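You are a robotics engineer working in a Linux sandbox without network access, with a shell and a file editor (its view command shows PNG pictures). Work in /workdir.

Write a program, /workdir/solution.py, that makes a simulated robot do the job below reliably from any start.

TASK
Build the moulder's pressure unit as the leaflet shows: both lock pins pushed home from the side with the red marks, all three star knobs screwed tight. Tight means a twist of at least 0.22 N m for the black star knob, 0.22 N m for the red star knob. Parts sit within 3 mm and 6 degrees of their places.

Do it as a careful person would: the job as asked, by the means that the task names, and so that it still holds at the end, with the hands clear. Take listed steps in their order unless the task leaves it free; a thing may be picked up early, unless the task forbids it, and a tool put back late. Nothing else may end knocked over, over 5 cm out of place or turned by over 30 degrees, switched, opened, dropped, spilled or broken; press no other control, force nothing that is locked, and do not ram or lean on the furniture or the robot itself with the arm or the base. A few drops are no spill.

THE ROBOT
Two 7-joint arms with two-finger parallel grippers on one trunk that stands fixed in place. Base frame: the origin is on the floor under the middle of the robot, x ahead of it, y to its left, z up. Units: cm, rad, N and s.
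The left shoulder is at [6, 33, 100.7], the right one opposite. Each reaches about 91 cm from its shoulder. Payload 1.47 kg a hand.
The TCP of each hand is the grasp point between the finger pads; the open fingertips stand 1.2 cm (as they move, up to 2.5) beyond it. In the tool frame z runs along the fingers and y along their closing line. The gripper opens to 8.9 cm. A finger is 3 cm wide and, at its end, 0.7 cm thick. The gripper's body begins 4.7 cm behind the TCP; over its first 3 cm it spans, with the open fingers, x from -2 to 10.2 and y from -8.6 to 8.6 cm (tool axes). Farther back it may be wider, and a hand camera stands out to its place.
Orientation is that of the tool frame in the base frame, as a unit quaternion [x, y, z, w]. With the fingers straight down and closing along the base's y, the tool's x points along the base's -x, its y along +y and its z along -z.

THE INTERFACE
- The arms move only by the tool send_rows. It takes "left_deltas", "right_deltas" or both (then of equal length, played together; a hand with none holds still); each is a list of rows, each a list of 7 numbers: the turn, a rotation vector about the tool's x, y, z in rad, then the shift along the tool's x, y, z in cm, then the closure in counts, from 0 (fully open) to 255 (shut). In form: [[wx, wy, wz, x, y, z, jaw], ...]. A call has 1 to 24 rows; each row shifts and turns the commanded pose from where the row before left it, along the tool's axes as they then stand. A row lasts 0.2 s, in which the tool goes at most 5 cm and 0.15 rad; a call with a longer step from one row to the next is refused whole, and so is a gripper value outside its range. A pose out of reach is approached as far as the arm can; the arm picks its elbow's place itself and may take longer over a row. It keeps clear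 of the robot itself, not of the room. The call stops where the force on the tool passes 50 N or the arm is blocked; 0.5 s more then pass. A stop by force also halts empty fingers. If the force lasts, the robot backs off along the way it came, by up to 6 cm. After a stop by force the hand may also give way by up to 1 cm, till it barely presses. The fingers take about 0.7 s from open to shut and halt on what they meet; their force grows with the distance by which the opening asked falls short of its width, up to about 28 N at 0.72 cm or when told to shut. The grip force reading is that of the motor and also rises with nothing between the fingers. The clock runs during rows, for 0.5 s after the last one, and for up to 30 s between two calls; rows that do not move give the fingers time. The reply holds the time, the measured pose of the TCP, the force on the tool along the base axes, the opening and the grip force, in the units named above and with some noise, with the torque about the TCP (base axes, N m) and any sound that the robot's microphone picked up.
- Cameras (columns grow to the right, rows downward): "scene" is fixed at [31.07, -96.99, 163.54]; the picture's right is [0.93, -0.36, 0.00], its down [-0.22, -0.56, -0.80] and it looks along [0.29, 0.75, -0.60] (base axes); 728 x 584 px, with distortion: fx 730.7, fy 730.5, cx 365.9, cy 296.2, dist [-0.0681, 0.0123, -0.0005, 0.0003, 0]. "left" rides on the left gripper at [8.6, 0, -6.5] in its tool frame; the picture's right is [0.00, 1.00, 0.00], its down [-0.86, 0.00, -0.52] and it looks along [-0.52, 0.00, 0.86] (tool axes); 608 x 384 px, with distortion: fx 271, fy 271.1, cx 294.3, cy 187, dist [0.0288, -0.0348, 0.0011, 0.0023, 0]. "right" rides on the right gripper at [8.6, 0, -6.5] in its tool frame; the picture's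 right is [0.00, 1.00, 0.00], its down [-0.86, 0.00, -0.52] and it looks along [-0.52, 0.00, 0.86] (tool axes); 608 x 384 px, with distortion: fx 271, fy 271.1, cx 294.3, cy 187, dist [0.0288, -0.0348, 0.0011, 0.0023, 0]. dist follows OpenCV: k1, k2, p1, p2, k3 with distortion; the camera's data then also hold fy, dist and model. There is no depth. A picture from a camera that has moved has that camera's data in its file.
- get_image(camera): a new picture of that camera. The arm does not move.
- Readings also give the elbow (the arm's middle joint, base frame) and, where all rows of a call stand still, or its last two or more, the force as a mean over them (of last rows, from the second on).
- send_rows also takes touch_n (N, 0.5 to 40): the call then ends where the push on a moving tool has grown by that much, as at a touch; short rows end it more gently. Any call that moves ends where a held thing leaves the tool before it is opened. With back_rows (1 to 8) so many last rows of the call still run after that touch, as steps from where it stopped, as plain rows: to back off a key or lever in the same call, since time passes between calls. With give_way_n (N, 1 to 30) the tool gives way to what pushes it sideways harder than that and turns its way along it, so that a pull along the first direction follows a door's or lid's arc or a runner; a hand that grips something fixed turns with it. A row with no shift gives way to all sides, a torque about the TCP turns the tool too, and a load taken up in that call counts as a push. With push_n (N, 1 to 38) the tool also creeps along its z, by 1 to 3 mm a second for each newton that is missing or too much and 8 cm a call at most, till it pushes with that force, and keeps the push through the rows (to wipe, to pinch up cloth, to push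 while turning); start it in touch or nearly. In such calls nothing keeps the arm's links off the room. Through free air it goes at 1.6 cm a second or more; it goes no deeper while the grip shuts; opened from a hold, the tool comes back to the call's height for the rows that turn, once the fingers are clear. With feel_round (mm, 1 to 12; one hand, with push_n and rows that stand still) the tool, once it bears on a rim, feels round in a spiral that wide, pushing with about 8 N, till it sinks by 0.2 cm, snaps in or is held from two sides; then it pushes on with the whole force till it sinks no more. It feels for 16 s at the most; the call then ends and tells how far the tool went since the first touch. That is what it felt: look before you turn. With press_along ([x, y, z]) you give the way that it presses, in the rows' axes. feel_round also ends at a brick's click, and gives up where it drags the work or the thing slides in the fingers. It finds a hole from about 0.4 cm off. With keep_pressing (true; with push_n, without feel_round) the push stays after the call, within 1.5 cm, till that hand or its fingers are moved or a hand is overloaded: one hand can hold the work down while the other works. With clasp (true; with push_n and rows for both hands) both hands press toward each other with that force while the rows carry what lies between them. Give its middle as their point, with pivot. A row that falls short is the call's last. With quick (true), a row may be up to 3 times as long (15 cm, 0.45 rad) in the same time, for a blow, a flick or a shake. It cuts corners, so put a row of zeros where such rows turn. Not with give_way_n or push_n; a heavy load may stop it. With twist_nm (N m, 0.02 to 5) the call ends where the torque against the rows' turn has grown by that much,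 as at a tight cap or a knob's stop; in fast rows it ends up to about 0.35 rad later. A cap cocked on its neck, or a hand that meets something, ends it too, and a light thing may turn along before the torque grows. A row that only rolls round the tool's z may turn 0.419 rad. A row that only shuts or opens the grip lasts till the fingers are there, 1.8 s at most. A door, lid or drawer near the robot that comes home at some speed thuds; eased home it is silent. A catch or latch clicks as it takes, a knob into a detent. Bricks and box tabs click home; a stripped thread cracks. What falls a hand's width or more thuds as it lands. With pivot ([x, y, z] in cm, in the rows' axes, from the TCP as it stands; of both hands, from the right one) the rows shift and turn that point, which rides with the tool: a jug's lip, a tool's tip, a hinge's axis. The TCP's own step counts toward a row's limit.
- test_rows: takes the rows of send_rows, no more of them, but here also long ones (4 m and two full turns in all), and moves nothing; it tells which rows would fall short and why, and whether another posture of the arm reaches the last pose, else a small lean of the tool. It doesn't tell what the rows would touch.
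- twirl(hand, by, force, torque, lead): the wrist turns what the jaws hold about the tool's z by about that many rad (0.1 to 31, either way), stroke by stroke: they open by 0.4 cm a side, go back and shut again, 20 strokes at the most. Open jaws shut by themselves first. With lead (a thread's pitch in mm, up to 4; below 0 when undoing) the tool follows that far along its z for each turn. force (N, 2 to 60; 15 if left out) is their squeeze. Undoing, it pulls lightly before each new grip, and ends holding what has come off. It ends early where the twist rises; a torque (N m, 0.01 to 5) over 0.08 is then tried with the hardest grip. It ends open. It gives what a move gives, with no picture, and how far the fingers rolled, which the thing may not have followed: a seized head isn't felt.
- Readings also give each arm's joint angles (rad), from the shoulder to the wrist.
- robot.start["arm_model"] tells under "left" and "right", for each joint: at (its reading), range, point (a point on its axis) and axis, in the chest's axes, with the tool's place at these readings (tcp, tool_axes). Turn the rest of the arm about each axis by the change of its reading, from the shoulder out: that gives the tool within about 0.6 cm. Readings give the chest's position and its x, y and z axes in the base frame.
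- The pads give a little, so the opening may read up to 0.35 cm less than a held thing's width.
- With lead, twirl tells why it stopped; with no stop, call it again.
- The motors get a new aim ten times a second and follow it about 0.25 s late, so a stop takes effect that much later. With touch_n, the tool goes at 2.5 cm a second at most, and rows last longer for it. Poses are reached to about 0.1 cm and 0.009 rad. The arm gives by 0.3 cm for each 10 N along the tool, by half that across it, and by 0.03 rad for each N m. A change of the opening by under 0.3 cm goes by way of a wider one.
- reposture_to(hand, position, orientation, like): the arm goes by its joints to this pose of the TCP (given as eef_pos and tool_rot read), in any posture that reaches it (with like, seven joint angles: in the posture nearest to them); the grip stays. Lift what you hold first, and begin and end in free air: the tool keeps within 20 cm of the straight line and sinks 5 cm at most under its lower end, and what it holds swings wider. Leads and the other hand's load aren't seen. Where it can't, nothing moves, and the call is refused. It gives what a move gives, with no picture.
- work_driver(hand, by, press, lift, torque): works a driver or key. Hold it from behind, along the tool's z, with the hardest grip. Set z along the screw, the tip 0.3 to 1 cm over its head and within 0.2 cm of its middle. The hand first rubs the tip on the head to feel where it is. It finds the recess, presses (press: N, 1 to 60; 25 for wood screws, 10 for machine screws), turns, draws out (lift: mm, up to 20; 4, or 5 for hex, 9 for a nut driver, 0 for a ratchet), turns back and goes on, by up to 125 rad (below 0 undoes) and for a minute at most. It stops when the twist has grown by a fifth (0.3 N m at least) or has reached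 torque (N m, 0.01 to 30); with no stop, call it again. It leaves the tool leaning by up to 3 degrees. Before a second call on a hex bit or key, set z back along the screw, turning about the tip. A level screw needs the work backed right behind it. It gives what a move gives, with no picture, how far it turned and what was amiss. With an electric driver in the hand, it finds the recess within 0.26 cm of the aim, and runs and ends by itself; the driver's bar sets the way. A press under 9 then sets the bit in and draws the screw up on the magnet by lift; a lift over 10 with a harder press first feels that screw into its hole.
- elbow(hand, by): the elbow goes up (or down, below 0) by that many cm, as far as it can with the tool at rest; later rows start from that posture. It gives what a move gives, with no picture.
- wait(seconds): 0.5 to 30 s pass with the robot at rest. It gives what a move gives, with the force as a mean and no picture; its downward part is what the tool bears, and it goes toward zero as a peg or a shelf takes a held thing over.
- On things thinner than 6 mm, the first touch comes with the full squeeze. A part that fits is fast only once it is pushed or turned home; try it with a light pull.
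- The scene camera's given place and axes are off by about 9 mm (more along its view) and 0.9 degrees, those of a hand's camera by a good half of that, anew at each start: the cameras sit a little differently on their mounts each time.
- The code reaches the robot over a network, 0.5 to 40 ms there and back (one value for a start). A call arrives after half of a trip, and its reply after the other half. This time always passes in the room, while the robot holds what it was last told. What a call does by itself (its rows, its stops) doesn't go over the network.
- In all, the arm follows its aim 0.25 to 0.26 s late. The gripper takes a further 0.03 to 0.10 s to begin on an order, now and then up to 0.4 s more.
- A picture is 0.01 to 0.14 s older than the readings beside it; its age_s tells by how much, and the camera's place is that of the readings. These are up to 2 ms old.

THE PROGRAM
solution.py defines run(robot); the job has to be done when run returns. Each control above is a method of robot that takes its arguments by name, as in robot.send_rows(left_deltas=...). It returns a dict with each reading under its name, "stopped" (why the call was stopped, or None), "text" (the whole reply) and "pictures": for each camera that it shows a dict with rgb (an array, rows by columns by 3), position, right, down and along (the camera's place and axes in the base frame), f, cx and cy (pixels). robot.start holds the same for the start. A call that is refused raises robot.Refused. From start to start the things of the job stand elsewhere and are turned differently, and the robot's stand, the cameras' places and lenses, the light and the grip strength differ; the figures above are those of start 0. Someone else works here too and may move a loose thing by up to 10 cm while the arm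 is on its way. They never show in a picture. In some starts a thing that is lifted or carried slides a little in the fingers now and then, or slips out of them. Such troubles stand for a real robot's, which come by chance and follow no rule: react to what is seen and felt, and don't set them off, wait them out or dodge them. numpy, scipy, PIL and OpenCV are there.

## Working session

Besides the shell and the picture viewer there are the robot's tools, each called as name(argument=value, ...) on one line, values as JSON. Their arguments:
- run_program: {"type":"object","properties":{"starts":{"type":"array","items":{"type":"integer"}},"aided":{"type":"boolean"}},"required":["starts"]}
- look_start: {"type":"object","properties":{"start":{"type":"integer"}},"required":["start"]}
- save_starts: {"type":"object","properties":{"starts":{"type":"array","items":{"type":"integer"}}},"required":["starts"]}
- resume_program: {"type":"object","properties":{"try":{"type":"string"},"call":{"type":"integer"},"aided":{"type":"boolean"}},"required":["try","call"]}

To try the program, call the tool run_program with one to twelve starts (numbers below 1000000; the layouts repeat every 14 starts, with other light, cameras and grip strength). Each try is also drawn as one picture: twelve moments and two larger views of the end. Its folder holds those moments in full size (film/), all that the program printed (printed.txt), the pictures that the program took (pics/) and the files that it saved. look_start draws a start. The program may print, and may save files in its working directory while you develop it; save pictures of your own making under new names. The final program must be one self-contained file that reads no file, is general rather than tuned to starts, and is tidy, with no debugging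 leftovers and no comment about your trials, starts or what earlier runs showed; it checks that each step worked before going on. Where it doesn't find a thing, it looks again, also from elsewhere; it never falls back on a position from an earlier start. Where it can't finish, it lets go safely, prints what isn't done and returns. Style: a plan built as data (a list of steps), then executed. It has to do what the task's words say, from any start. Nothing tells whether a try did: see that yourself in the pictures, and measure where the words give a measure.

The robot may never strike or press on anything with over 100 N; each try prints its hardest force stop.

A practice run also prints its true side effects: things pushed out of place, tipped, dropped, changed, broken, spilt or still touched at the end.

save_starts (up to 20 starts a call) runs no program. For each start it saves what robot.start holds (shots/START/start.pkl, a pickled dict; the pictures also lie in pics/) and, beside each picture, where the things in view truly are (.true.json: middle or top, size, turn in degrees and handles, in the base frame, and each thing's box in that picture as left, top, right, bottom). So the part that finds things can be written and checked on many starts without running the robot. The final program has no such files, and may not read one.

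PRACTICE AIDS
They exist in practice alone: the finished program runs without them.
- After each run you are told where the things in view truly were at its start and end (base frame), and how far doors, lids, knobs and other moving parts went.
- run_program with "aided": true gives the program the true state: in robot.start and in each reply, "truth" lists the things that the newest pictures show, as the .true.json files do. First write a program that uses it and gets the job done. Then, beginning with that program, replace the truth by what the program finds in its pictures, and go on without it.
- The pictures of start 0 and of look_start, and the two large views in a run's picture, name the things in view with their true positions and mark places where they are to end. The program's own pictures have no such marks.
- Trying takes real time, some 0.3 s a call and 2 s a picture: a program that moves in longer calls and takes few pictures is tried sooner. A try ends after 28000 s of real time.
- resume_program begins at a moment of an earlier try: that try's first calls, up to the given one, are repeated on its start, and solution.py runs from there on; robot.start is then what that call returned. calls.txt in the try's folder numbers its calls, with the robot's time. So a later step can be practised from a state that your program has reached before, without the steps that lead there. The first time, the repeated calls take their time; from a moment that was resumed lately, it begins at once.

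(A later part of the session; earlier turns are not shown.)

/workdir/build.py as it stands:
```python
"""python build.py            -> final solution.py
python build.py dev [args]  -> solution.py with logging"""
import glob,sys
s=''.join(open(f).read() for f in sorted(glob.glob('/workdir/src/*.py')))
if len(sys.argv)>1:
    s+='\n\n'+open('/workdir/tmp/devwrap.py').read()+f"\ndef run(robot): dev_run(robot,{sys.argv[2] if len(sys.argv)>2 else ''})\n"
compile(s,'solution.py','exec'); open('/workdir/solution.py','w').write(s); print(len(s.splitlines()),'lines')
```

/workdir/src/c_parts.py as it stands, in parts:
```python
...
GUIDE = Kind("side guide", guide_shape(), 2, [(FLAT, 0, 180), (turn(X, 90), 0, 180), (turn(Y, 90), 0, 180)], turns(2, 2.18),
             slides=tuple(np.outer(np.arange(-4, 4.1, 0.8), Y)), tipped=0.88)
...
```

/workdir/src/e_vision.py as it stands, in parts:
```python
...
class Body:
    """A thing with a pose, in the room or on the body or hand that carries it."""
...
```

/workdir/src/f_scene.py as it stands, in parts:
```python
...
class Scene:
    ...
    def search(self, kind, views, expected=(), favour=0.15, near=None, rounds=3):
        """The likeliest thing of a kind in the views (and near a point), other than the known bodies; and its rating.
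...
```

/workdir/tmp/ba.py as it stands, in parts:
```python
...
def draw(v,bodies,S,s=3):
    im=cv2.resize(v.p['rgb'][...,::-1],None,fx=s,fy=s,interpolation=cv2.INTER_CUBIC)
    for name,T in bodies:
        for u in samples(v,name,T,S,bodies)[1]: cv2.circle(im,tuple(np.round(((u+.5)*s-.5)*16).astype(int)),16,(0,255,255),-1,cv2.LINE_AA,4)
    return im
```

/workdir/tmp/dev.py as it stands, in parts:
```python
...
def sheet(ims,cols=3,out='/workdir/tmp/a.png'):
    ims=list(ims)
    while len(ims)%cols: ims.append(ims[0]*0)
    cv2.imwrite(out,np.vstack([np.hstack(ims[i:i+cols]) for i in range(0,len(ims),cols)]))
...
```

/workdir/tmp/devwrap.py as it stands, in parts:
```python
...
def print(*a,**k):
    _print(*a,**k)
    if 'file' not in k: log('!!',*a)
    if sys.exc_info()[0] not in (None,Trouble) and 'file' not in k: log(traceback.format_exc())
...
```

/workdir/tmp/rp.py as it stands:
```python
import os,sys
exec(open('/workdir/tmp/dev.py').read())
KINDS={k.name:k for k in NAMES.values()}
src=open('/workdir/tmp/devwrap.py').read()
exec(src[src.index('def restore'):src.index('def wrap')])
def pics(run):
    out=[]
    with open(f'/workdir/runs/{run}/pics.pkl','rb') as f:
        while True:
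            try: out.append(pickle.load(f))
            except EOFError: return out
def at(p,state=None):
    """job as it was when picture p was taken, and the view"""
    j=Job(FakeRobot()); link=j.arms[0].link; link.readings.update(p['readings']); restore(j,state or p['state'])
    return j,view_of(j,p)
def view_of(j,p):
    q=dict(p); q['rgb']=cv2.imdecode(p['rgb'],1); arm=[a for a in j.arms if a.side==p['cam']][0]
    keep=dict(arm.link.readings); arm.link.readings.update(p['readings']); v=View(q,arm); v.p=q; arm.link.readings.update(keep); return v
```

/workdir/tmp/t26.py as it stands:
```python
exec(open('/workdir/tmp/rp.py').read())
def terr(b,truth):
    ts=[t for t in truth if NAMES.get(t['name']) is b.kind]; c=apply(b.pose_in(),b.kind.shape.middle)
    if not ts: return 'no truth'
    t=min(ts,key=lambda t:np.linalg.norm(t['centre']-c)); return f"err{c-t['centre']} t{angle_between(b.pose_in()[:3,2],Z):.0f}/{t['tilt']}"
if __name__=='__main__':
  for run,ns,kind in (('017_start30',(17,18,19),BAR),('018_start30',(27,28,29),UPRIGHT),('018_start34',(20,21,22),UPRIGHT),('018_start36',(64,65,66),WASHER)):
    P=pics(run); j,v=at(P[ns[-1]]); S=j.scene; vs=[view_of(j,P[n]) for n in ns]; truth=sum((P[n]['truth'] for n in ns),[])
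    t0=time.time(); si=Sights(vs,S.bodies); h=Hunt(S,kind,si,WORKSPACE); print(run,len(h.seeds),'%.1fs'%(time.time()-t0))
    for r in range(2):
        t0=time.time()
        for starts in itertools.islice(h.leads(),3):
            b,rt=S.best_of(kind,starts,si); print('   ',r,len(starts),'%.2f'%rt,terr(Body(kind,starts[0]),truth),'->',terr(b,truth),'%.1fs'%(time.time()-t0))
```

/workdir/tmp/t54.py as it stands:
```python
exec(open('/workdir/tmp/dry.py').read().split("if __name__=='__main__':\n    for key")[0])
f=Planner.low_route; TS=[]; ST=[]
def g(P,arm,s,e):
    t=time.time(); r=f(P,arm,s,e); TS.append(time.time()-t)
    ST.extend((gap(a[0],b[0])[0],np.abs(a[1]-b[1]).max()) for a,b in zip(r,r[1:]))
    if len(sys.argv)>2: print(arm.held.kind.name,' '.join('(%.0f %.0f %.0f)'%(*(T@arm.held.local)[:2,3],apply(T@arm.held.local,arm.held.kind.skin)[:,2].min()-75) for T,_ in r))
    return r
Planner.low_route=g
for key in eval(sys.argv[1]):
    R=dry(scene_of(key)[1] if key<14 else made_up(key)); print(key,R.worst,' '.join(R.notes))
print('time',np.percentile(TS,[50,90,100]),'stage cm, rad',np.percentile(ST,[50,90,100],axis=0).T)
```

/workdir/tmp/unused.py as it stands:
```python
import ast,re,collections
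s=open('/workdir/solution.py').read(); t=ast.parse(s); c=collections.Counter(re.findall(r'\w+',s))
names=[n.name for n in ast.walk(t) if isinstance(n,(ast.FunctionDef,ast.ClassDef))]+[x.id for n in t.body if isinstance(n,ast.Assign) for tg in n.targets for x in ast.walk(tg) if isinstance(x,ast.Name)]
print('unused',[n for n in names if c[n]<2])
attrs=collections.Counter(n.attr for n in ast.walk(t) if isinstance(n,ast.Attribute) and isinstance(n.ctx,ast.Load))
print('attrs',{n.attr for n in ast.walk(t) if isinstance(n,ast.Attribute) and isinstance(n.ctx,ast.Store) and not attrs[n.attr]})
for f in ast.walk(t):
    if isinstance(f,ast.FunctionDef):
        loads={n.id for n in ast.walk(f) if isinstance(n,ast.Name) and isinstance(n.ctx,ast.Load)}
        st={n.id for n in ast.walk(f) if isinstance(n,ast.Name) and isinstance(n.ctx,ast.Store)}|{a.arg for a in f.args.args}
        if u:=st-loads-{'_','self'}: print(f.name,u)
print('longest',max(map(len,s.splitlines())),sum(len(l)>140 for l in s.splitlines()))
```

```bash
cd /workdir; export OMP_NUM_THREADS=1 OPENBLAS_NUM_THREADS=1; cat > tmp/t72.py <<'E'
exec(open('/workdir/tmp/t26.py').read().split("if __name__")[0])
P=pics('020_start105'); n=43; j,v=at(P[n]); S=j.scene; vs=[view_of(j,P[k]) for k in (n-2,n-1,n)]; truth=sum((P[k]['truth'] for k in (n-2,n-1,n)),[])
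old=S.best_of
def best_of(kind,starts,si):
    b,r=old(kind,starts,si)
    if r>0.2: print('starts',[terr(Body(kind,T),truth) for T in starts]); print('   ->%.2f'%r,terr(b,truth))
    return b,r
S.best_of=best_of; b,r=S.search(GUIDE,vs,[],favour=0); print([t for t in truth if NAMES.get(t['name']) is GUIDE])
sheet([draw(v,[b],S.bodies,1) for v in vs],3)
E
python tmp/t72.py | cut -c1-260
```

```text
starts ['err[-0.07  0.17 -0.2 ] t90/0', 'err[ 0.11  0.22 -0.2 ] t90/0', 'err[-0.06  0.11  0.23] t78/0', 'err[-0.01  0.13  0.4 ] t78/0', 'err[-0.03  0.18 -0.21] t89/0', 'err[-0.15  0.21 -0.19] t90/0']
   ->0.52 err[-0.13  0.25 -0.02] t91/0
starts ['err[-5.39 -0.04 -0.27] t88/0', 'err[-5.97  0.12  1.4 ] t84/0', 'err[-6.1   0.12  1.4 ] t85/0', 'err[-6.06  0.11  1.3 ] t85/0']
   ->0.23 err[-1.67  0.26  0.32] t91/0
starts ['err[ 0.11  0.24 -0.2 ] t90/0', 'err[-0.12  0.17 -0.2 ] t90/0', 'err[ 0.02  0.05 -0.11] t76/0', 'err[-0.07  0.08  0.11] t78/0', 'err[-0.22  0.05 -0.21] t75/0', 'err[-0.01  0.05 -0.22] t75/0']
   ->0.50 err[0.06 0.25 0.51] t89/0
starts ['err[-0.07  0.17 -0.2 ] t90/0', 'err[ 0.06  0.2  -0.2 ] t90/0', 'err[-0.09  0.17 -0.08] t87/0', 'err[ 0.01 -0.07 -0.16] t75/0', 'err[0.27 0.22 0.01] t88/0', 'err[-0.1   0.05 -0.16] t83/0']
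   ->0.52 err[-0.13  0.25 -0.02] t91/0
starts ['err[-5.58 -0.23 -0.14] t81/0', 'err[-5.9  -0.15 -0.24] t81/0', 'err[-6.15 -0.17 -0.23] t81/0', 'err[-6.07 -0.18  0.15] t76/0']
   ->0.22 err[-1.72  0.26  0.39] t91/0
[{'name': 'side guide', 'centre': [75.3, 27.9, 76.1], 'size': [1.6, 13.0, 2.2], 'yaw': -147.0, 'tilt': 0, 'foot_top_z': [75.0, 77.2]}, {'name': 'side guide', 'centre': [65.3, -2.5, 77.4], 'size': [1.6, 13.0, 2.2], 'yaw': 90.0, 'tilt': 0, 'foot_top_z': [76.3, 7
```

View /workdir/tmp/a.png

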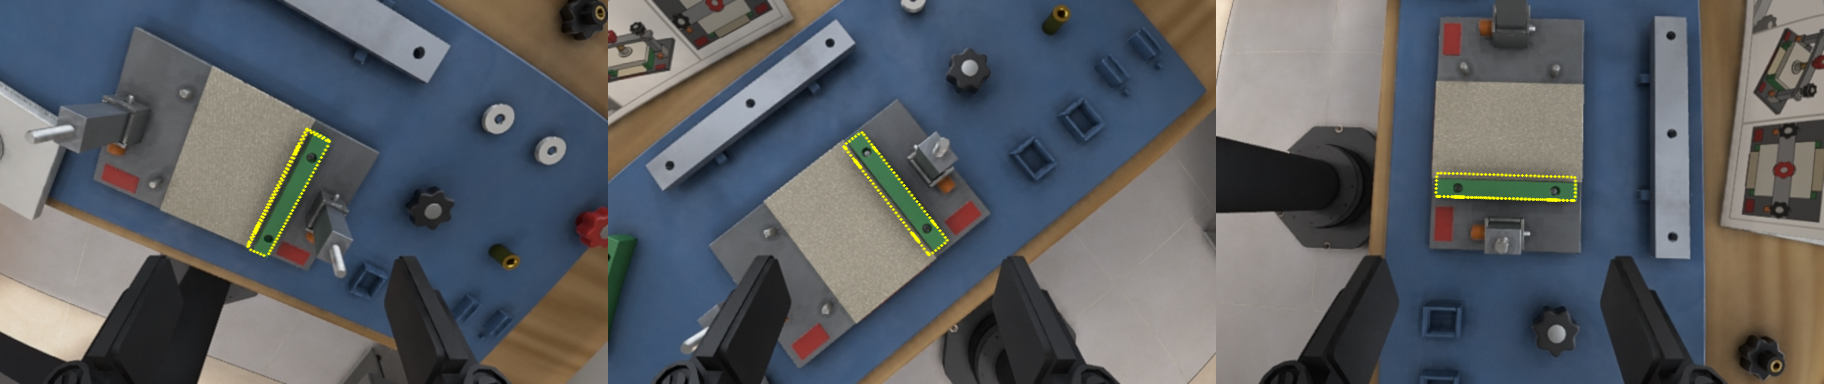

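```bash
cd /workdir; export OMP_NUM_THREADS=1 OPENBLAS_NUM_THREADS=1; python tmp/t54.py '[3]' | tail -5; python build.py; python tmp/unused.py; rm -rf tmp/src_025; cp -r src tmp/src_025; cp solution.py tmp/solution_025.py; grep -n "#" solution.py | grep -v "# -----" | head -30; free -m
```

```text
3 (1.99, 9) 1:l10.8 slide1
time [0.15 0.19 0.22] stage cm, rad [[ 8.85 11.98 13.45]
 [ 0.49  0.69  0.79]]
2352 lines
unused ['__post_init__']
attrs set()
longest 140 0
684:# Bounds of log(red / green), log(blue / green) and log(brightness), with the board scaled to BOARD_RGB.
1050:# How far a part may be from its seat: turns (degrees) about and shifts (cm) along its own axes.
1881:    # Getting about
1907:    # Looking
2016:    # Handling
2184:    # The steps
               total        used        free      shared  buff/cache   available
Mem:            3984         377        3178          13         658        3606
Swap:              0           0           0
```

run_program(starts=[500,501,502,503,504,505,506,507,508,510])

```text
start 500: the program ran to its end; ended at 1058 s after 708 calls; force stops 0; side effects: none; picture: runs/025_start500/film.png
truly, at the start (base frame, cm): moulder bed middle [70.4, 10.9, 77.0], turned -91.0 degrees; side guide middle [54.5, 35.6, 76.1], turned 171.0 degrees; bridge upright middle [59.5, -4.5, 80.2], turned -90.0 degrees; lock pin middle [60.9, -17.0, 76.3], turned -90.0 degrees; nylon washer middle [80.5, -5.5, 75.9], turned -90.0 degrees; side guide middle [59.2, 54.7, 76.1], turned 30.0 degrees; bridge upright middle [59.5, -11.0, 80.2], turned -90.0 degrees; lock pin middle [60.9, -22.0, 76.3], turned -90.0 degrees; nylon washer middle [80.5, -12.0, 75.9], turned -90.0 degrees; pressure plate middle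 [68.7, 32.5, 79.2], turned 103.0 degrees; gap sleeve middle [84.7, -0.2, 76.1], turned 106.0 degrees; bridge bar middle [81.5, 14.5, 76.5], turned -90.0 degrees; black star knob middle [53.1, -24.8, 76.3], turned 114.0 degrees; black star knob middle [56.5, 7.1, 76.3], turned -44.0 degrees; red star knob middle [72.5, -26.7, 75.7], turned 70.0 degrees; blue parts board middle [69.5, 14.5, 75.2], turned -90.0 degrees
truly, at the end (base frame, cm): moulder bed middle [70.4, 10.9, 77.0], turned -91.0 degrees; side guide middle [70.4, 4.9, 77.4], turned 88.0 degrees; bridge upright middle [70.8, 20.9, 81.5], turned -93.0 degrees; lock pin middle [70.4, 20.9, 77.6], turned -92.0 degrees; nylon washer middle [70.3, 0.9, 85.0], turned -48.0 degrees; side guide middle [70.7, 16.9, 77.4], turned 88.0 degrees; bridge upright middle [70.3, 0.9, 81.5], turned -93.0 degrees; lock pin middle [69.9, 0.9, 77.6], turned -92.0 degrees; nylon washer middle [70.7, 20.9, 85.0], turned -76.0 degrees; pressure plate middle [70.5, 10.9, 82.1], turned 87.0 degrees; bridge bar middle [70.5, 11.0, 84.3], turned -91.0 degrees; black star knob middle [70.3, 0.9, 86.6], turned 106.0 degrees; black star knob middle [70.8, 20.9, 86.6], turned -63.0 degrees; red star knob middle [70.5, 10.9, 86.1], turned 154.0 degrees
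The pressure unit is built.

start 501: the program ran to its end; ended at 1576 s after 999 calls; force stops 0; side effects: none; picture: runs/025_start501/film.png
truly, at the start (base frame, cm): moulder bed middle [64.6, 8.6, 77.0], turned -179.0 degrees; side guide middle [64.1, 50.3, 76.0], turned 12.0 degrees; bridge upright middle [59.5, -9.5, 80.2], turned -90.0 degrees; lock pin middle [60.9, -22.0, 76.3], turned -90.0 degrees; nylon washer middle [80.5, -10.5, 75.9], turned -90.0 degrees; side guide middle [79.9, 32.9, 76.1], turned -180.0 degrees; bridge upright middle [59.5, -16.0, 80.2], turned -90.0 degrees; lock pin middle [60.9, -27.0, 76.3], turned -90.0 degrees; nylon washer middle [80.5, -17.0, 75.9], turned -90.0 degrees; pressure plate middle [60.1, 31.1, 79.2], turned 75.0 degrees; gap sleeve middle [54.5, -9.9, 76.1], turned 10.0 degrees; bridge bar middle [81.5, 9.5, 76.5], turned -90.0 degrees; black star knob middle [70.5, -9.5, 76.3], turned -90.0 degrees; black star knob middle [73.3, -20.3, 76.3], turned 171.0 degrees; red star knob middle [59.6, -36.1, 75.3], turned 102.0 degrees; blue parts board middle [69.5, 9.5, 75.2], turned -90.0 degrees
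truly, at the end (base frame, cm): moulder bed middle [64.6, 8.6, 77.0], turned -179.0 degrees; side guide middle [58.6, 8.4, 77.4], turned -180.0 degrees; bridge upright middle [74.6, 8.6, 81.5], turned 0.0 degrees; lock pin middle [54.7, 8.7, 77.6], turned 179.0 degrees; nylon washer middle [74.7, 8.6, 85.0], turned -73.0 degrees; side guide middle [70.6, 8.5, 77.4], turned -180.0 degrees; bridge upright middle [54.7, 8.3, 81.5], turned 0.0 degrees; lock pin middle [74.7, 9.0, 77.6], turned -179.0 degrees; nylon washer middle [54.7, 8.3, 85.0], turned -49.0 degrees; pressure plate middle [64.7, 8.5, 82.1], turned 0.0 degrees; gap sleeve middle [64.7, 8.6, 82.7], turned 8.0 degrees; bridge bar middle [64.6, 8.5, 84.3], turned 1.0 degrees; black star knob middle [74.6, 8.6, 86.6], turned -101.0 degrees; black star knob middle [54.7, 8.3, 86.6], turned -158.0 degrees; red star knob middle [64.7, 8.5, 86.1], turned 105.0 degrees
push in lock pin 1: the lock pin slipped from the fingers
The lock pin has left the fingers.
push in lock pin 1: the fingers missed the lock pin
The pressure unit is built.

start 502: the program ran to its end; ended at 1072 s after 713 calls; force stops 0; side effects: none; picture: runs/025_start502/film.png
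truly, at the start (base frame, cm): moulder bed middle [69.7, 9.8, 77.0], turned -91.0 degrees; side guide middle [73.5, 31.2, 76.1], turned 179.0 degrees; bridge upright middle [59.5, -9.5, 80.2], turned -90.0 degrees; lock pin middle [60.9, -22.0, 76.3], turned -90.0 degrees; nylon washer middle [80.5, -10.5, 75.9], turned -90.0 degrees; side guide middle [60.6, 57.2, 75.1], turned 163.0 degrees; bridge upright middle [59.5, -16.0, 80.2], turned -90.0 degrees; lock pin middle [60.9, -27.0, 76.3], turned -90.0 degrees; nylon washer middle [80.5, -17.0, 75.9], turned -90.0 degrees; pressure plate middle [62.7, 34.8, 79.2], turned 6.0 degrees; gap sleeve middle [57.4, -33.4, 75.1], turned 49.0 degrees; bridge bar middle [81.5, 9.5, 76.5], turned -90.0 degrees; black star knob middle [77.1, -36.7, 75.3], turned -19.0 degrees; black star knob middle [75.5, -17.0, 76.3], turned -176.0 degrees; red star knob middle [91.2, -28.4, 75.3], turned -71.0 degrees; blue parts board middle [69.5, 9.5, 75.2], turned -90.0 degrees
truly, at the end (base frame, cm): moulder bed middle [69.7, 9.8, 77.0], turned -91.0 degrees; side guide middle [69.9, 15.8, 77.4], turned -92.0 degrees; bridge upright middle [70.0, 19.8, 81.5], turned -92.0 degrees; lock pin middle [69.6, 19.8, 77.6], turned -93.0 degrees; nylon washer middle [69.7, -0.2, 85.0], turned -62.0 degrees; side guide middle [69.8, 3.8, 77.4], turned 89.0 degrees; bridge upright middle [69.6, -0.2, 81.5], turned -93.0 degrees; lock pin middle [69.2, -0.2, 77.6], turned -90.0 degrees; nylon washer middle [70.0, 19.8, 85.0], turned -58.0 degrees; pressure plate middle [69.9, 9.8, 82.1], turned -92.0 degrees; bridge bar middle [69.9, 9.8, 84.3], turned -91.0 degrees; black star knob middle [69.6, -0.2, 86.6], turned -19.0 degrees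; black star knob middle [70.0, 19.8, 86.6], turned 172.0 degrees; red star knob middle [69.9, 9.8, 86.1], turned -74.0 degrees
The pressure unit is built.

start 503: the program ran to its end; ended at 976 s after 664 calls; force stops 0; side effects: none; picture: runs/025_start503/film.png
truly, at the start (base frame, cm): moulder bed middle [65.4, 4.5, 77.0], turned -90.0 degrees; side guide middle [66.5, 36.5, 76.1], turned -90.0 degrees; bridge upright middle [59.5, -14.5, 80.2], turned -90.0 degrees; lock pin middle [60.9, -27.0, 76.3], turned -90.0 degrees; nylon washer middle [80.5, -15.5, 75.9], turned -90.0 degrees; side guide middle [67.9, 45.7, 75.9], turned -57.0 degrees; bridge upright middle [59.5, -21.0, 80.2], turned -90.0 degrees; lock pin middle [60.9, -32.0, 76.3], turned -90.0 degrees; nylon washer middle [80.5, -22.0, 75.9], turned -90.0 degrees; pressure plate middle [60.3, 28.2, 79.2], turned -179.0 degrees; gap sleeve middle [87.8, -33.5, 75.1], turned 94.0 degrees; bridge bar middle [81.5, 4.5, 76.5], turned -90.0 degrees; black star knob middle [54.0, 13.7, 76.3], turned 163.0 degrees; black star knob middle [65.9, -41.3, 75.3], turned -120.0 degrees; red star knob middle [73.8, -27.2, 76.3], turned 75.0 degrees
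truly, at the end (base frame, cm): moulder bed middle [65.3, 4.5, 77.0], turned -90.0 degrees; side guide middle [65.5, 10.5, 77.4], turned -91.0 degrees; bridge upright middle [65.4, -5.5, 81.5], turned -91.0 degrees; lock pin middle [65.0, -5.6, 77.6], turned -90.0 degrees; side guide middle [65.3, -1.6, 77.4], turned -90.0 degrees; bridge upright middle [65.4, 14.5, 81.5], turned -92.0 degrees; lock pin middle [65.1, 14.6, 77.6], turned -91.0 degrees; pressure plate middle [65.5, 4.5, 82.1], turned 88.0 degrees; bridge bar middle [65.4, 4.4, 84.3], turned -90.0 degrees; black star knob middle [65.4, 14.5, 86.6], turned -154.0 degrees; red star knob middle [65.5, 4.5, 86.1], turned 64.0 degrees
The pressure unit is built.

start 504: the program ran to its end; ended at 1028 s after 700 calls; force stops 0; side effects: none; picture: runs/025_start504/film.png
truly, at the start (base frame, cm): moulder bed middle [66.0, 7.4, 77.0], turned 83.0 degrees; side guide middle [76.3, 39.7, 76.1], turned -119.0 degrees; bridge upright middle [59.5, -9.5, 80.2], turned -90.0 degrees; lock pin middle [60.9, -22.0, 76.3], turned -90.0 degrees; nylon washer middle [80.5, -10.5, 75.9], turned -90.0 degrees; side guide middle [62.2, 49.3, 76.1], turned 162.0 degrees; bridge upright middle [59.5, -16.0, 80.2], turned -90.0 degrees; lock pin middle [60.9, -27.0, 76.3], turned -90.0 degrees; nylon washer middle [80.5, -17.0, 75.9], turned -90.0 degrees; pressure plate middle [60.8, 29.7, 79.2], turned 174.0 degrees; gap sleeve middle [54.9, -19.1, 76.1], turned -53.0 degrees; bridge bar middle [81.5, 9.5, 76.5], turned -90.0 degrees; black star knob middle [74.7, -14.8, 76.3], turned 132.0 degrees; black star knob middle [75.1, -36.8, 75.3], turned -119.0 degrees; red star knob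 middle [91.2, -28.1, 75.3], turned -123.0 degrees; blue parts board middle [69.5, 9.5, 75.2], turned -90.0 degrees
truly, at the end (base frame, cm): moulder bed middle [65.9, 7.4, 77.0], turned 83.0 degrees; side guide middle [66.6, 13.4, 77.4], turned -97.0 degrees; bridge upright middle [64.6, -2.5, 81.5], turned -99.0 degrees; lock pin middle [67.4, 17.2, 77.6], turned 83.0 degrees; nylon washer middle [67.0, 17.3, 85.0], turned -81.0 degrees; side guide middle [65.1, 1.4, 77.4], turned 83.0 degrees; bridge upright middle [67.0, 17.3, 81.5], turned -99.0 degrees; lock pin middle [65.0, -2.6, 77.6], turned 85.0 degrees; nylon washer middle [64.6, -2.5, 85.0], turned -68.0 degrees; pressure plate middle [65.9, 7.4, 82.1], turned 82.0 degrees; gap sleeve middle [66.0, 7.4, 82.7], turned -33.0 degrees; bridge bar middle [65.8, 7.3, 84.3], turned -96.0 degrees; black star knob middle [64.6, -2.5, 86.6], turned 111.0 degrees; black star knob middle [67.0, 17.3, 86.6], turned -85.0 degrees; red star knob middle [65.9, 7.4, 86.1], turned -114.0 degrees
The pressure unit is built.

start 505: the program ran to its end; ended at 993 s after 666 calls; force stops 0; side effects: none; picture: runs/025_start505/film.png
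truly, at the start (base frame, cm): moulder bed middle [65.4, 4.5, 77.0], turned -90.0 degrees; side guide middle [76.9, 24.7, 76.1], turned 10.0 degrees; bridge upright middle [59.5, -14.5, 80.2], turned -90.0 degrees; lock pin middle [60.9, -27.0, 76.3], turned -90.0 degrees; nylon washer middle [80.5, -15.5, 75.9], turned -90.0 degrees; side guide middle [63.3, 51.4, 75.1], turned -119.0 degrees; bridge upright middle [59.5, -21.0, 80.2], turned -90.0 degrees; lock pin middle [60.9, -32.0, 76.3], turned -90.0 degrees; nylon washer middle [80.5, -22.0, 75.9], turned -90.0 degrees; pressure plate middle [63.5, 26.0, 79.2], turned -90.0 degrees; gap sleeve middle [83.4, -28.9, 76.1], turned -44.0 degrees; bridge bar middle [81.5, 4.5, 76.5], turned -90.0 degrees; black star knob middle [59.5, -40.3, 75.3], turned 138.0 degrees; black star knob middle [75.1, -28.9, 76.3], turned 120.0 degrees; red star knob middle [74.0, -15.7, 76.3], turned 90.0 degrees
truly, at the end (base frame, cm): moulder bed middle [65.4, 4.5, 77.0], turned -90.0 degrees; side guide middle [65.5, 10.5, 77.4], turned 89.0 degrees; bridge upright middle [65.5, -5.5, 81.5], turned -91.0 degrees; lock pin middle [65.1, 14.6, 77.6], turned -91.0 degrees; nylon washer middle [65.5, -5.5, 85.0], turned -60.0 degrees; side guide middle [65.4, -1.5, 77.4], turned -90.0 degrees; bridge upright middle [65.5, 14.5, 81.5], turned -92.0 degrees; lock pin middle [65.1, -5.5, 77.6], turned -92.0 degrees; nylon washer middle [65.5, 14.5, 85.0], turned -48.0 degrees; pressure plate middle [65.4, 4.5, 82.1], turned -91.0 degrees; bridge bar middle [65.5, 4.4, 84.3], turned -90.0 degrees; black star knob middle [65.5, -5.5, 86.6], turned 143.0 degrees; black star knob middle [65.5, 14.5, 86.6], turned 124.0 degrees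; red star knob middle [65.4, 4.5, 86.1], turned 44.0 degrees
The pressure unit is built.

start 506: the program ran to its end; ended at 1169 s after 785 calls; force stops 0; side effects: none; picture: runs/025_start506/film.png
truly, at the start (base frame, cm): moulder bed middle [65.3, 6.5, 77.0], turned -65.0 degrees; side guide middle [61.3, 31.5, 76.1], turned 72.0 degrees; bridge upright middle [59.5, -14.5, 80.2], turned -90.0 degrees; lock pin middle [60.9, -27.0, 76.3], turned -90.0 degrees; nylon washer middle [80.5, -15.5, 75.9], turned -90.0 degrees; side guide middle [76.8, 35.1, 76.1], turned 171.0 degrees; bridge upright middle [59.5, -21.0, 80.2], turned -90.0 degrees; lock pin middle [60.9, -32.0, 76.3], turned -90.0 degrees; nylon washer middle [80.5, -22.0, 75.9], turned -90.0 degrees; pressure plate middle [59.9, 48.0, 78.9], turned 47.0 degrees; gap sleeve middle [54.0, -37.7, 75.1], turned 175.0 degrees; bridge bar middle [81.5, 4.5, 76.5], turned -90.0 degrees; black star knob middle [71.6, -36.9, 75.7], turned -58.0 degrees; black star knob middle [69.5, -43.6, 75.3], turned -154.0 degrees; red star knob middle [74.2, -27.0, 76.3], turned 149.0 degrees; blue parts board middle [69.5, 4.5, 75.2], turned -90.0 degrees
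truly, at the end (base frame, cm): moulder bed middle [65.1, 6.4, 77.0], turned -65.0 degrees; side guide middle [67.7, 1.0, 77.4], turned 114.0 degrees; bridge upright middle [69.4, -2.6, 81.6], turned -67.0 degrees; lock pin middle [69.0, -2.8, 77.6], turned -63.0 degrees; nylon washer middle [61.0, 15.5, 85.0], turned -36.0 degrees; side guide middle [62.7, 11.9, 77.4], turned 114.0 degrees; bridge upright middle [61.0, 15.5, 81.6], turned -67.0 degrees; lock pin middle [60.7, 15.4, 77.6], turned -64.0 degrees; nylon washer middle [69.4, -2.6, 85.0], turned -35.0 degrees; pressure plate middle [65.2, 6.4, 82.1], turned 114.0 degrees; bridge bar middle [65.2, 6.4, 84.3], turned -65.0 degrees; black star knob middle [61.0, 15.5, 86.6], turned 44.0 degrees; black star knob middle [69.3, -2.6, 86.6], turned -134.0 degrees; red star knob middle [65.2, 6.4, 86.1], turned 158.0 degrees
lay in the pressure plate: the left arm did not get through: stopped (left hand): the held thing left the tool; the commanded pose is now the measured one
The pressure plate has left the fingers.
put on washer 2: the washer slipped from the fingers
The washer has left the fingers.
The pressure unit is built.

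start 507: the program ran to its end; ended at 1138 s after 756 calls; force stops 0; side effects: none; picture: runs/025_start507/film.png
truly, at the start (base frame, cm): moulder bed middle [66.5, 7.3, 77.0], turned -180.0 degrees; side guide middle [66.5, 36.5, 76.1], turned -90.0 degrees; bridge upright middle [59.5, -14.5, 80.2], turned -90.0 degrees; lock pin middle [60.9, -27.0, 76.3], turned -90.0 degrees; nylon washer middle [80.5, -15.5, 75.9], turned -90.0 degrees; side guide middle [59.7, 47.5, 75.8], turned -173.0 degrees; bridge upright middle [59.5, -21.0, 80.2], turned -90.0 degrees; lock pin middle [60.9, -32.0, 76.3], turned -90.0 degrees; nylon washer middle [80.5, -22.0, 75.9], turned -90.0 degrees; pressure plate middle [68.2, 26.3, 79.2], turned 17.0 degrees; gap sleeve middle [50.9, -29.0, 74.9], turned -92.0 degrees; bridge bar middle [81.5, 4.5, 76.5], turned -90.0 degrees; black star knob middle [68.9, -6.9, 76.3], turned 131.0 degrees; black star knob middle [60.1, -6.8, 76.3], turned -4.0 degrees; red star knob middle [72.7, -20.1, 76.3], turned -85.0 degrees
truly, at the end (base frame, cm): moulder bed middle [66.5, 7.3, 77.0], turned -180.0 degrees; side guide middle [60.5, 7.2, 77.4], turned 180.0 degrees; bridge upright middle [56.6, 7.2, 81.5], turned -1.0 degrees; nylon washer middle [56.6, 7.2, 85.0], turned -62.0 degrees; side guide middle [72.5, 7.2, 77.4], turned -1.0 degrees; bridge upright middle [76.5, 7.2, 81.5], turned -1.0 degrees; lock pin middle [76.6, 7.6, 77.6], turned 180.0 degrees; nylon washer middle [76.5, 7.3, 85.0], turned -117.0 degrees; pressure plate middle [66.5, 7.3, 82.1], turned -1.0 degrees; gap sleeve middle [66.6, 7.2, 82.7], turned 164.0 degrees; bridge bar middle [66.6, 7.2, 84.3], turned 1.0 degrees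; black star knob middle [76.5, 7.2, 86.6], turned 130.0 degrees; black star knob middle [56.6, 7.2, 86.6], turned -17.0 degrees; red star knob middle [66.5, 7.3, 86.1], turned -106.0 degrees
put on washer 1: the washer slipped from the fingers
The washer has left the fingers.
The pressure unit is built.

start 508: the program ran to its end; ended at 1076 s after 729 calls; force stops 0; side effects: none; picture: runs/025_start508/film.png
truly, at the start (base frame, cm): moulder bed middle [58.2, 5.3, 77.0], turned -90.0 degrees; side guide middle [79.4, 30.4, 76.1], turned -95.0 degrees; bridge upright middle [59.5, -9.5, 80.2], turned -90.0 degrees; lock pin middle [60.9, -22.0, 76.3], turned -90.0 degrees; nylon washer middle [80.5, -10.5, 75.9], turned -90.0 degrees; side guide middle [61.9, 47.4, 76.1], turned -70.0 degrees; bridge upright middle [59.5, -16.0, 80.2], turned -90.0 degrees; lock pin middle [60.9, -27.0, 76.3], turned -90.0 degrees; nylon washer middle [80.5, -17.0, 75.9], turned -90.0 degrees; pressure plate middle [61.6, 31.3, 79.2], turned -102.0 degrees; gap sleeve middle [53.7, -24.8, 76.1], turned -99.0 degrees; bridge bar middle [81.5, 9.5, 76.5], turned -90.0 degrees; black star knob middle [69.4, -15.4, 76.3], turned -88.0 degrees; black star knob middle [74.2, -21.7, 76.3], turned -29.0 degrees; red star knob middle [70.5, -36.6, 75.3], turned 67.0 degrees; blue parts board middle [69.5, 9.5, 75.2], turned -90.0 degrees
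truly, at the end (base frame, cm): moulder bed middle [58.2, 5.3, 77.0], turned -91.0 degrees; side guide middle [58.2, -0.7, 77.4], turned -91.0 degrees; lock pin middle [57.8, -4.7, 77.6], turned -91.0 degrees; nylon washer middle [58.4, 15.3, 85.0], turned -19.0 degrees; side guide middle [58.4, 11.3, 77.4], turned -91.0 degrees; bridge upright middle [58.2, -4.7, 81.5], turned -92.0 degrees; lock pin middle [58.0, 15.3, 77.6], turned -91.0 degrees; nylon washer middle [58.2, -4.7, 85.0], turned -62.0 degrees; pressure plate middle [58.4, 5.3, 82.1], turned -92.0 degrees; bridge bar middle [58.3, 5.3, 84.3], turned -90.0 degrees; black star knob middle [58.2, -4.7, 86.6], turned -100.0 degrees; black star knob middle [58.4, 15.3, 86.6], turned -21.0 degrees; red star knob middle [58.4, 5.3, 86.1], turned 66.0 degrees
The pressure unit is built.

start 510: the program ran to its end; ended at 985 s after 669 calls; force stops 0; side effects: none; picture: runs/025_start510/film.png
truly, at the start (base frame, cm): moulder bed middle [65.8, 18.1, 77.0], turned -96.0 degrees; side guide middle [53.5, 25.8, 76.1], turned -2.0 degrees; bridge upright middle [59.5, -4.5, 80.2], turned -90.0 degrees; lock pin middle [60.9, -17.0, 76.3], turned -90.0 degrees; nylon washer middle [80.5, -5.5, 75.9], turned -90.0 degrees; side guide middle [58.3, 47.4, 76.1], turned -80.0 degrees; bridge upright middle [59.5, -11.0, 80.2], turned -90.0 degrees; lock pin middle [60.9, -22.0, 76.3], turned -90.0 degrees; nylon washer middle [80.5, -12.0, 75.9], turned -90.0 degrees; pressure plate middle [71.7, 40.6, 79.2], turned 90.0 degrees; gap sleeve middle [85.1, -27.3, 75.1], turned 104.0 degrees; bridge bar middle [81.5, 14.5, 76.5], turned -90.0 degrees; black star knob middle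 [54.2, -9.5, 76.3], turned -172.0 degrees; black star knob middle [51.8, -1.0, 75.7], turned 160.0 degrees; red star knob middle [73.7, -31.3, 75.3], turned 114.0 degrees; blue parts board middle [69.5, 14.5, 75.2], turned -90.0 degrees
truly, at the end (base frame, cm): moulder bed middle [65.8, 18.1, 77.0], turned -96.0 degrees; side guide middle [66.6, 24.1, 77.4], turned 83.0 degrees; bridge upright middle [64.8, 8.2, 81.5], turned -98.0 degrees; lock pin middle [66.7, 28.1, 77.6], turned -97.0 degrees; nylon washer middle [67.0, 28.0, 85.0], turned -96.0 degrees; side guide middle [65.3, 12.1, 77.4], turned -97.0 degrees; lock pin middle [64.4, 8.3, 77.6], turned -97.0 degrees; nylon washer middle [64.7, 8.2, 85.0], turned -67.0 degrees; pressure plate middle [66.0, 18.1, 82.1], turned 82.0 degrees; bridge bar middle [65.8, 18.0, 84.3], turned -97.0 degrees; black star knob middle [64.8, 8.2, 86.6], turned 165.0 degrees; black star knob middle [67.0, 28.0, 86.6], turned 129.0 degrees; red star knob middle [66.0, 18.1, 86.1], turned 125.0 degrees
The pressure unit is built.
```

View /workdir/runs/025_start503/film.png

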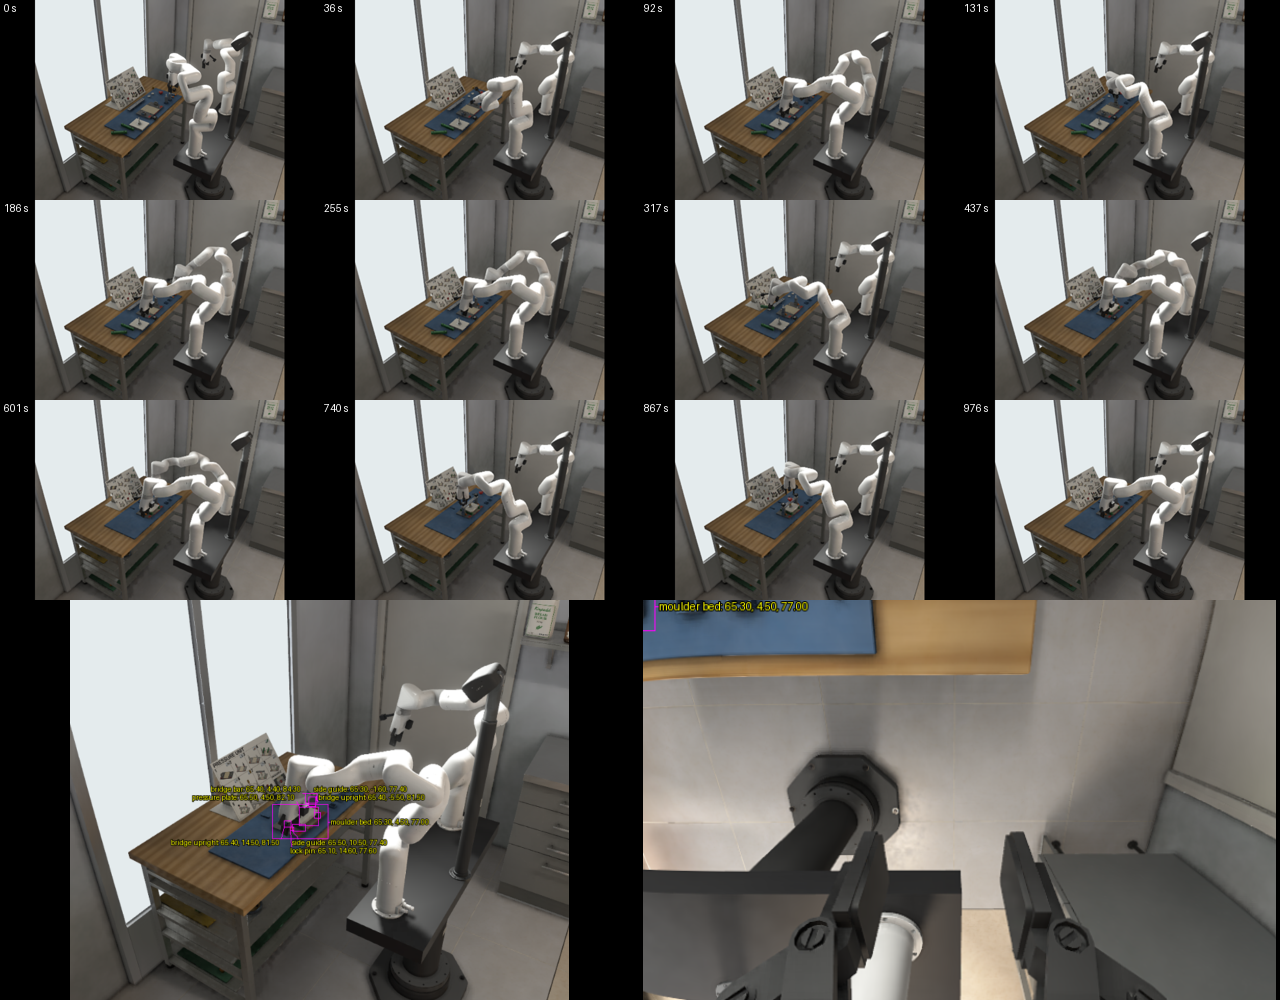

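```bash
cd /workdir; ls runs/025_start501 runs/025_start501/film; ls runs/025_start501/pics | wc -l;  ls runs/025_start501/pics | head -5; head -c 600 runs/025_start501/calls.txt
```

```text
runs/025_start501:
calls.txt
film
film.png
pics
printed.txt
solution.py

runs/025_start501/film:
00_0s.png
01_35s.png
02_114s.png
03_162s.png
04_255s.png
05_352s.png
06_552s.png
07_761s.png
08_939s.png
09_1099s.png
10_1353s.png
11_1576s.png
330
000_left.json
000_left.png
000_right.json
000_right.png
000_scene.json
1 0.7 s send_rows
2 3.8 s reposture_to
3 6.8 s reposture_to
4 7.8 s wait
5 7.8 s get_image
6 10.2 s reposture_to
7 11.2 s wait
8 11.2 s get_image
9 12.4 s reposture_to
10 13.4 s wait
11 13.4 s get_image
12 16.4 s reposture_to
13 17.4 s wait
14 17.4 s get_image
15 20.4 s reposture_to
16 21.4 s wait
17 21.4 s get_image
18 24.1 s reposture_to
19 25.1 s wait
20 25.1 s get_image
21 29.7 s reposture_to
22 30.7 s wait
23 30.7 s get_image
24 33.4 s reposture_to
25 34.5 s wait
26 34.5 s get_image
27 35.2 s send_rows
28 37.8 s reposture_to
29 39.5 s reposture_to
30 40.5 s wait
31 40.6 s get_image
32 42.
```

```bash
cd /workdir; cat > tmp/last.py <<'E'
import glob,sys,cv2,numpy as np,re
ims=[]
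for run in sys.argv[2:]:
    fs=sorted([f for f in glob.glob(f'/workdir/runs/{run}/pics/*.png') if 'scene' not in f],key=lambda f:int(f.split('/')[-1].split('_')[0]))
    for k in eval(sys.argv[1]):
        im=cv2.imread(fs[k])[0:330,70:530].copy(); cv2.putText(im,run[-3:]+' '+fs[k].split('/')[-1],(4,16),0,.55,(0,255,255),2); ims.append(im)
while len(ims)%4: ims.append(ims[0]*0)
cv2.imwrite('/workdir/tmp/a.png',np.vstack([np.hstack(ims[i:i+4]) for i in range(0,len(ims),4)]))
E
python tmp/last.py '[-2,-1]' 025_start50{0,1,2,3,4,5,6,7,8} 025_start510
```

```text
(no output)
```

View /workdir/tmp/a.png

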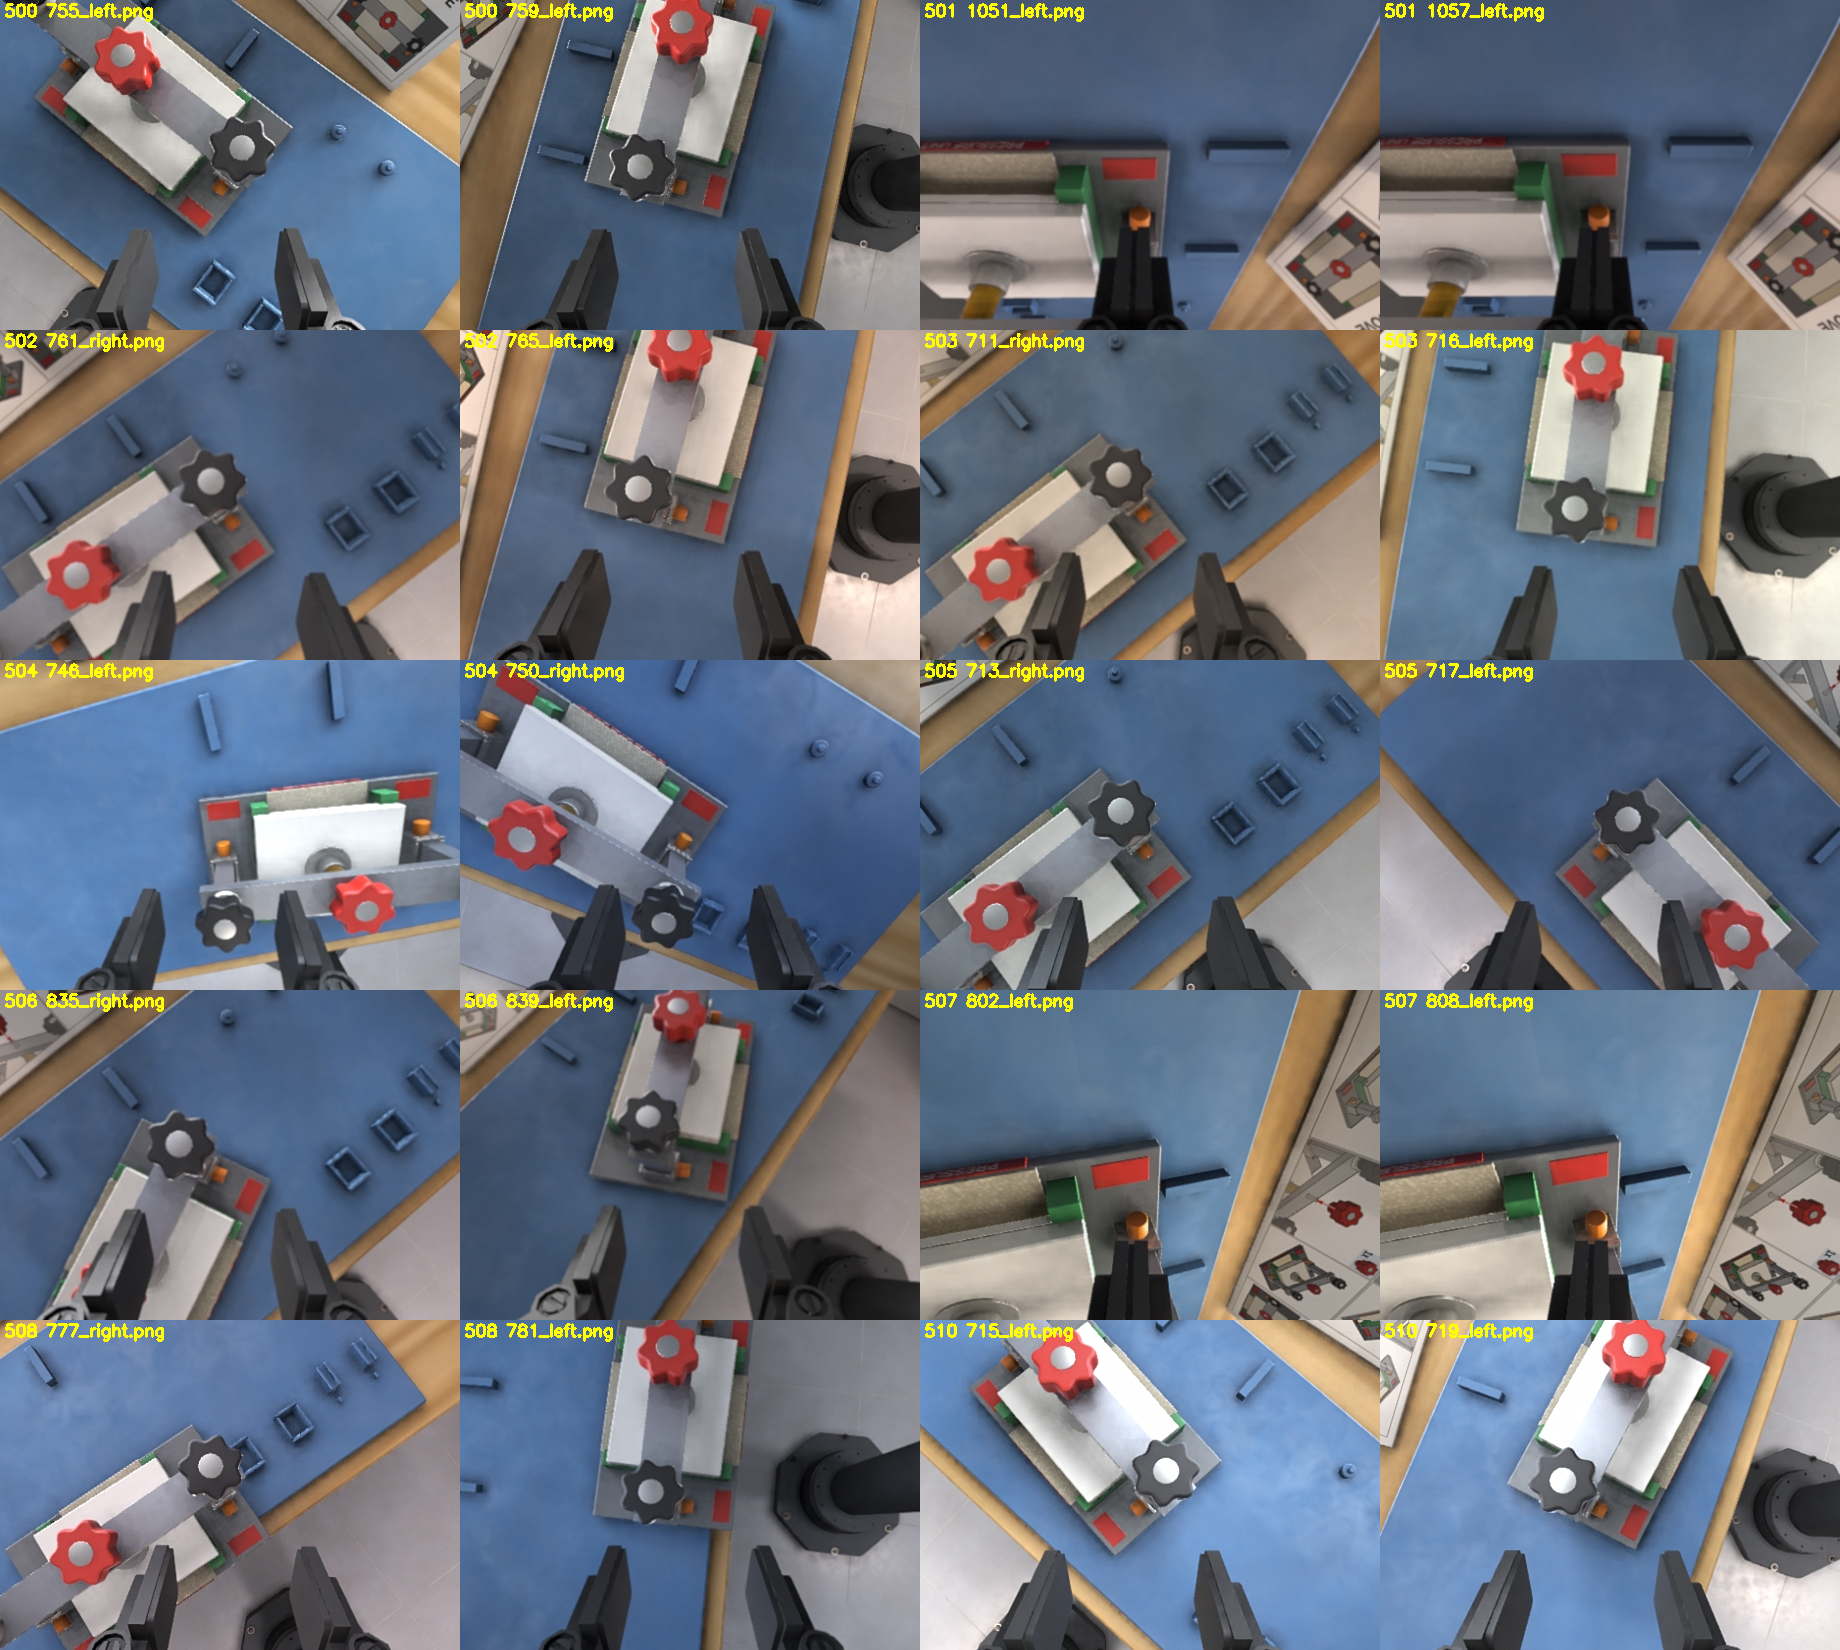

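```bash
cd /workdir; cat > tmp/seq.py <<'E'
import glob,sys,cv2,numpy as np
run=sys.argv[1]; a,b,step=map(int,sys.argv[2:5])
fs=sorted([f for f in glob.glob(f'/workdir/runs/{run}/pics/*.png') if 'scene' not in f],key=lambda f:int(f.split('/')[-1].split('_')[0]))[2:]
ts=[l.split()[1] for l in open(f'/workdir/runs/{run}/calls.txt') if 'get_image' in l]
ims=[]
for k in range(a,min(b,len(fs)),step):
    im=cv2.resize(cv2.imread(fs[k]),None,fx=.52,fy=.52,interpolation=cv2.INTER_AREA); cv2.putText(im,f'{k} {ts[k]}s '+fs[k].split('_')[-1][0],(4,14),0,.5,(0,255,255),2); ims.append(im)
while len(ims)%6: ims.append(ims[0]*0)
cv2.imwrite('/workdir/tmp/a.png',np.vstack([np.hstack(ims[i:i+6]) for i in range(0,len(ims),6)]))
E
python tmp/seq.py 025_start501 24 78 1
```

```text
(no output)
```

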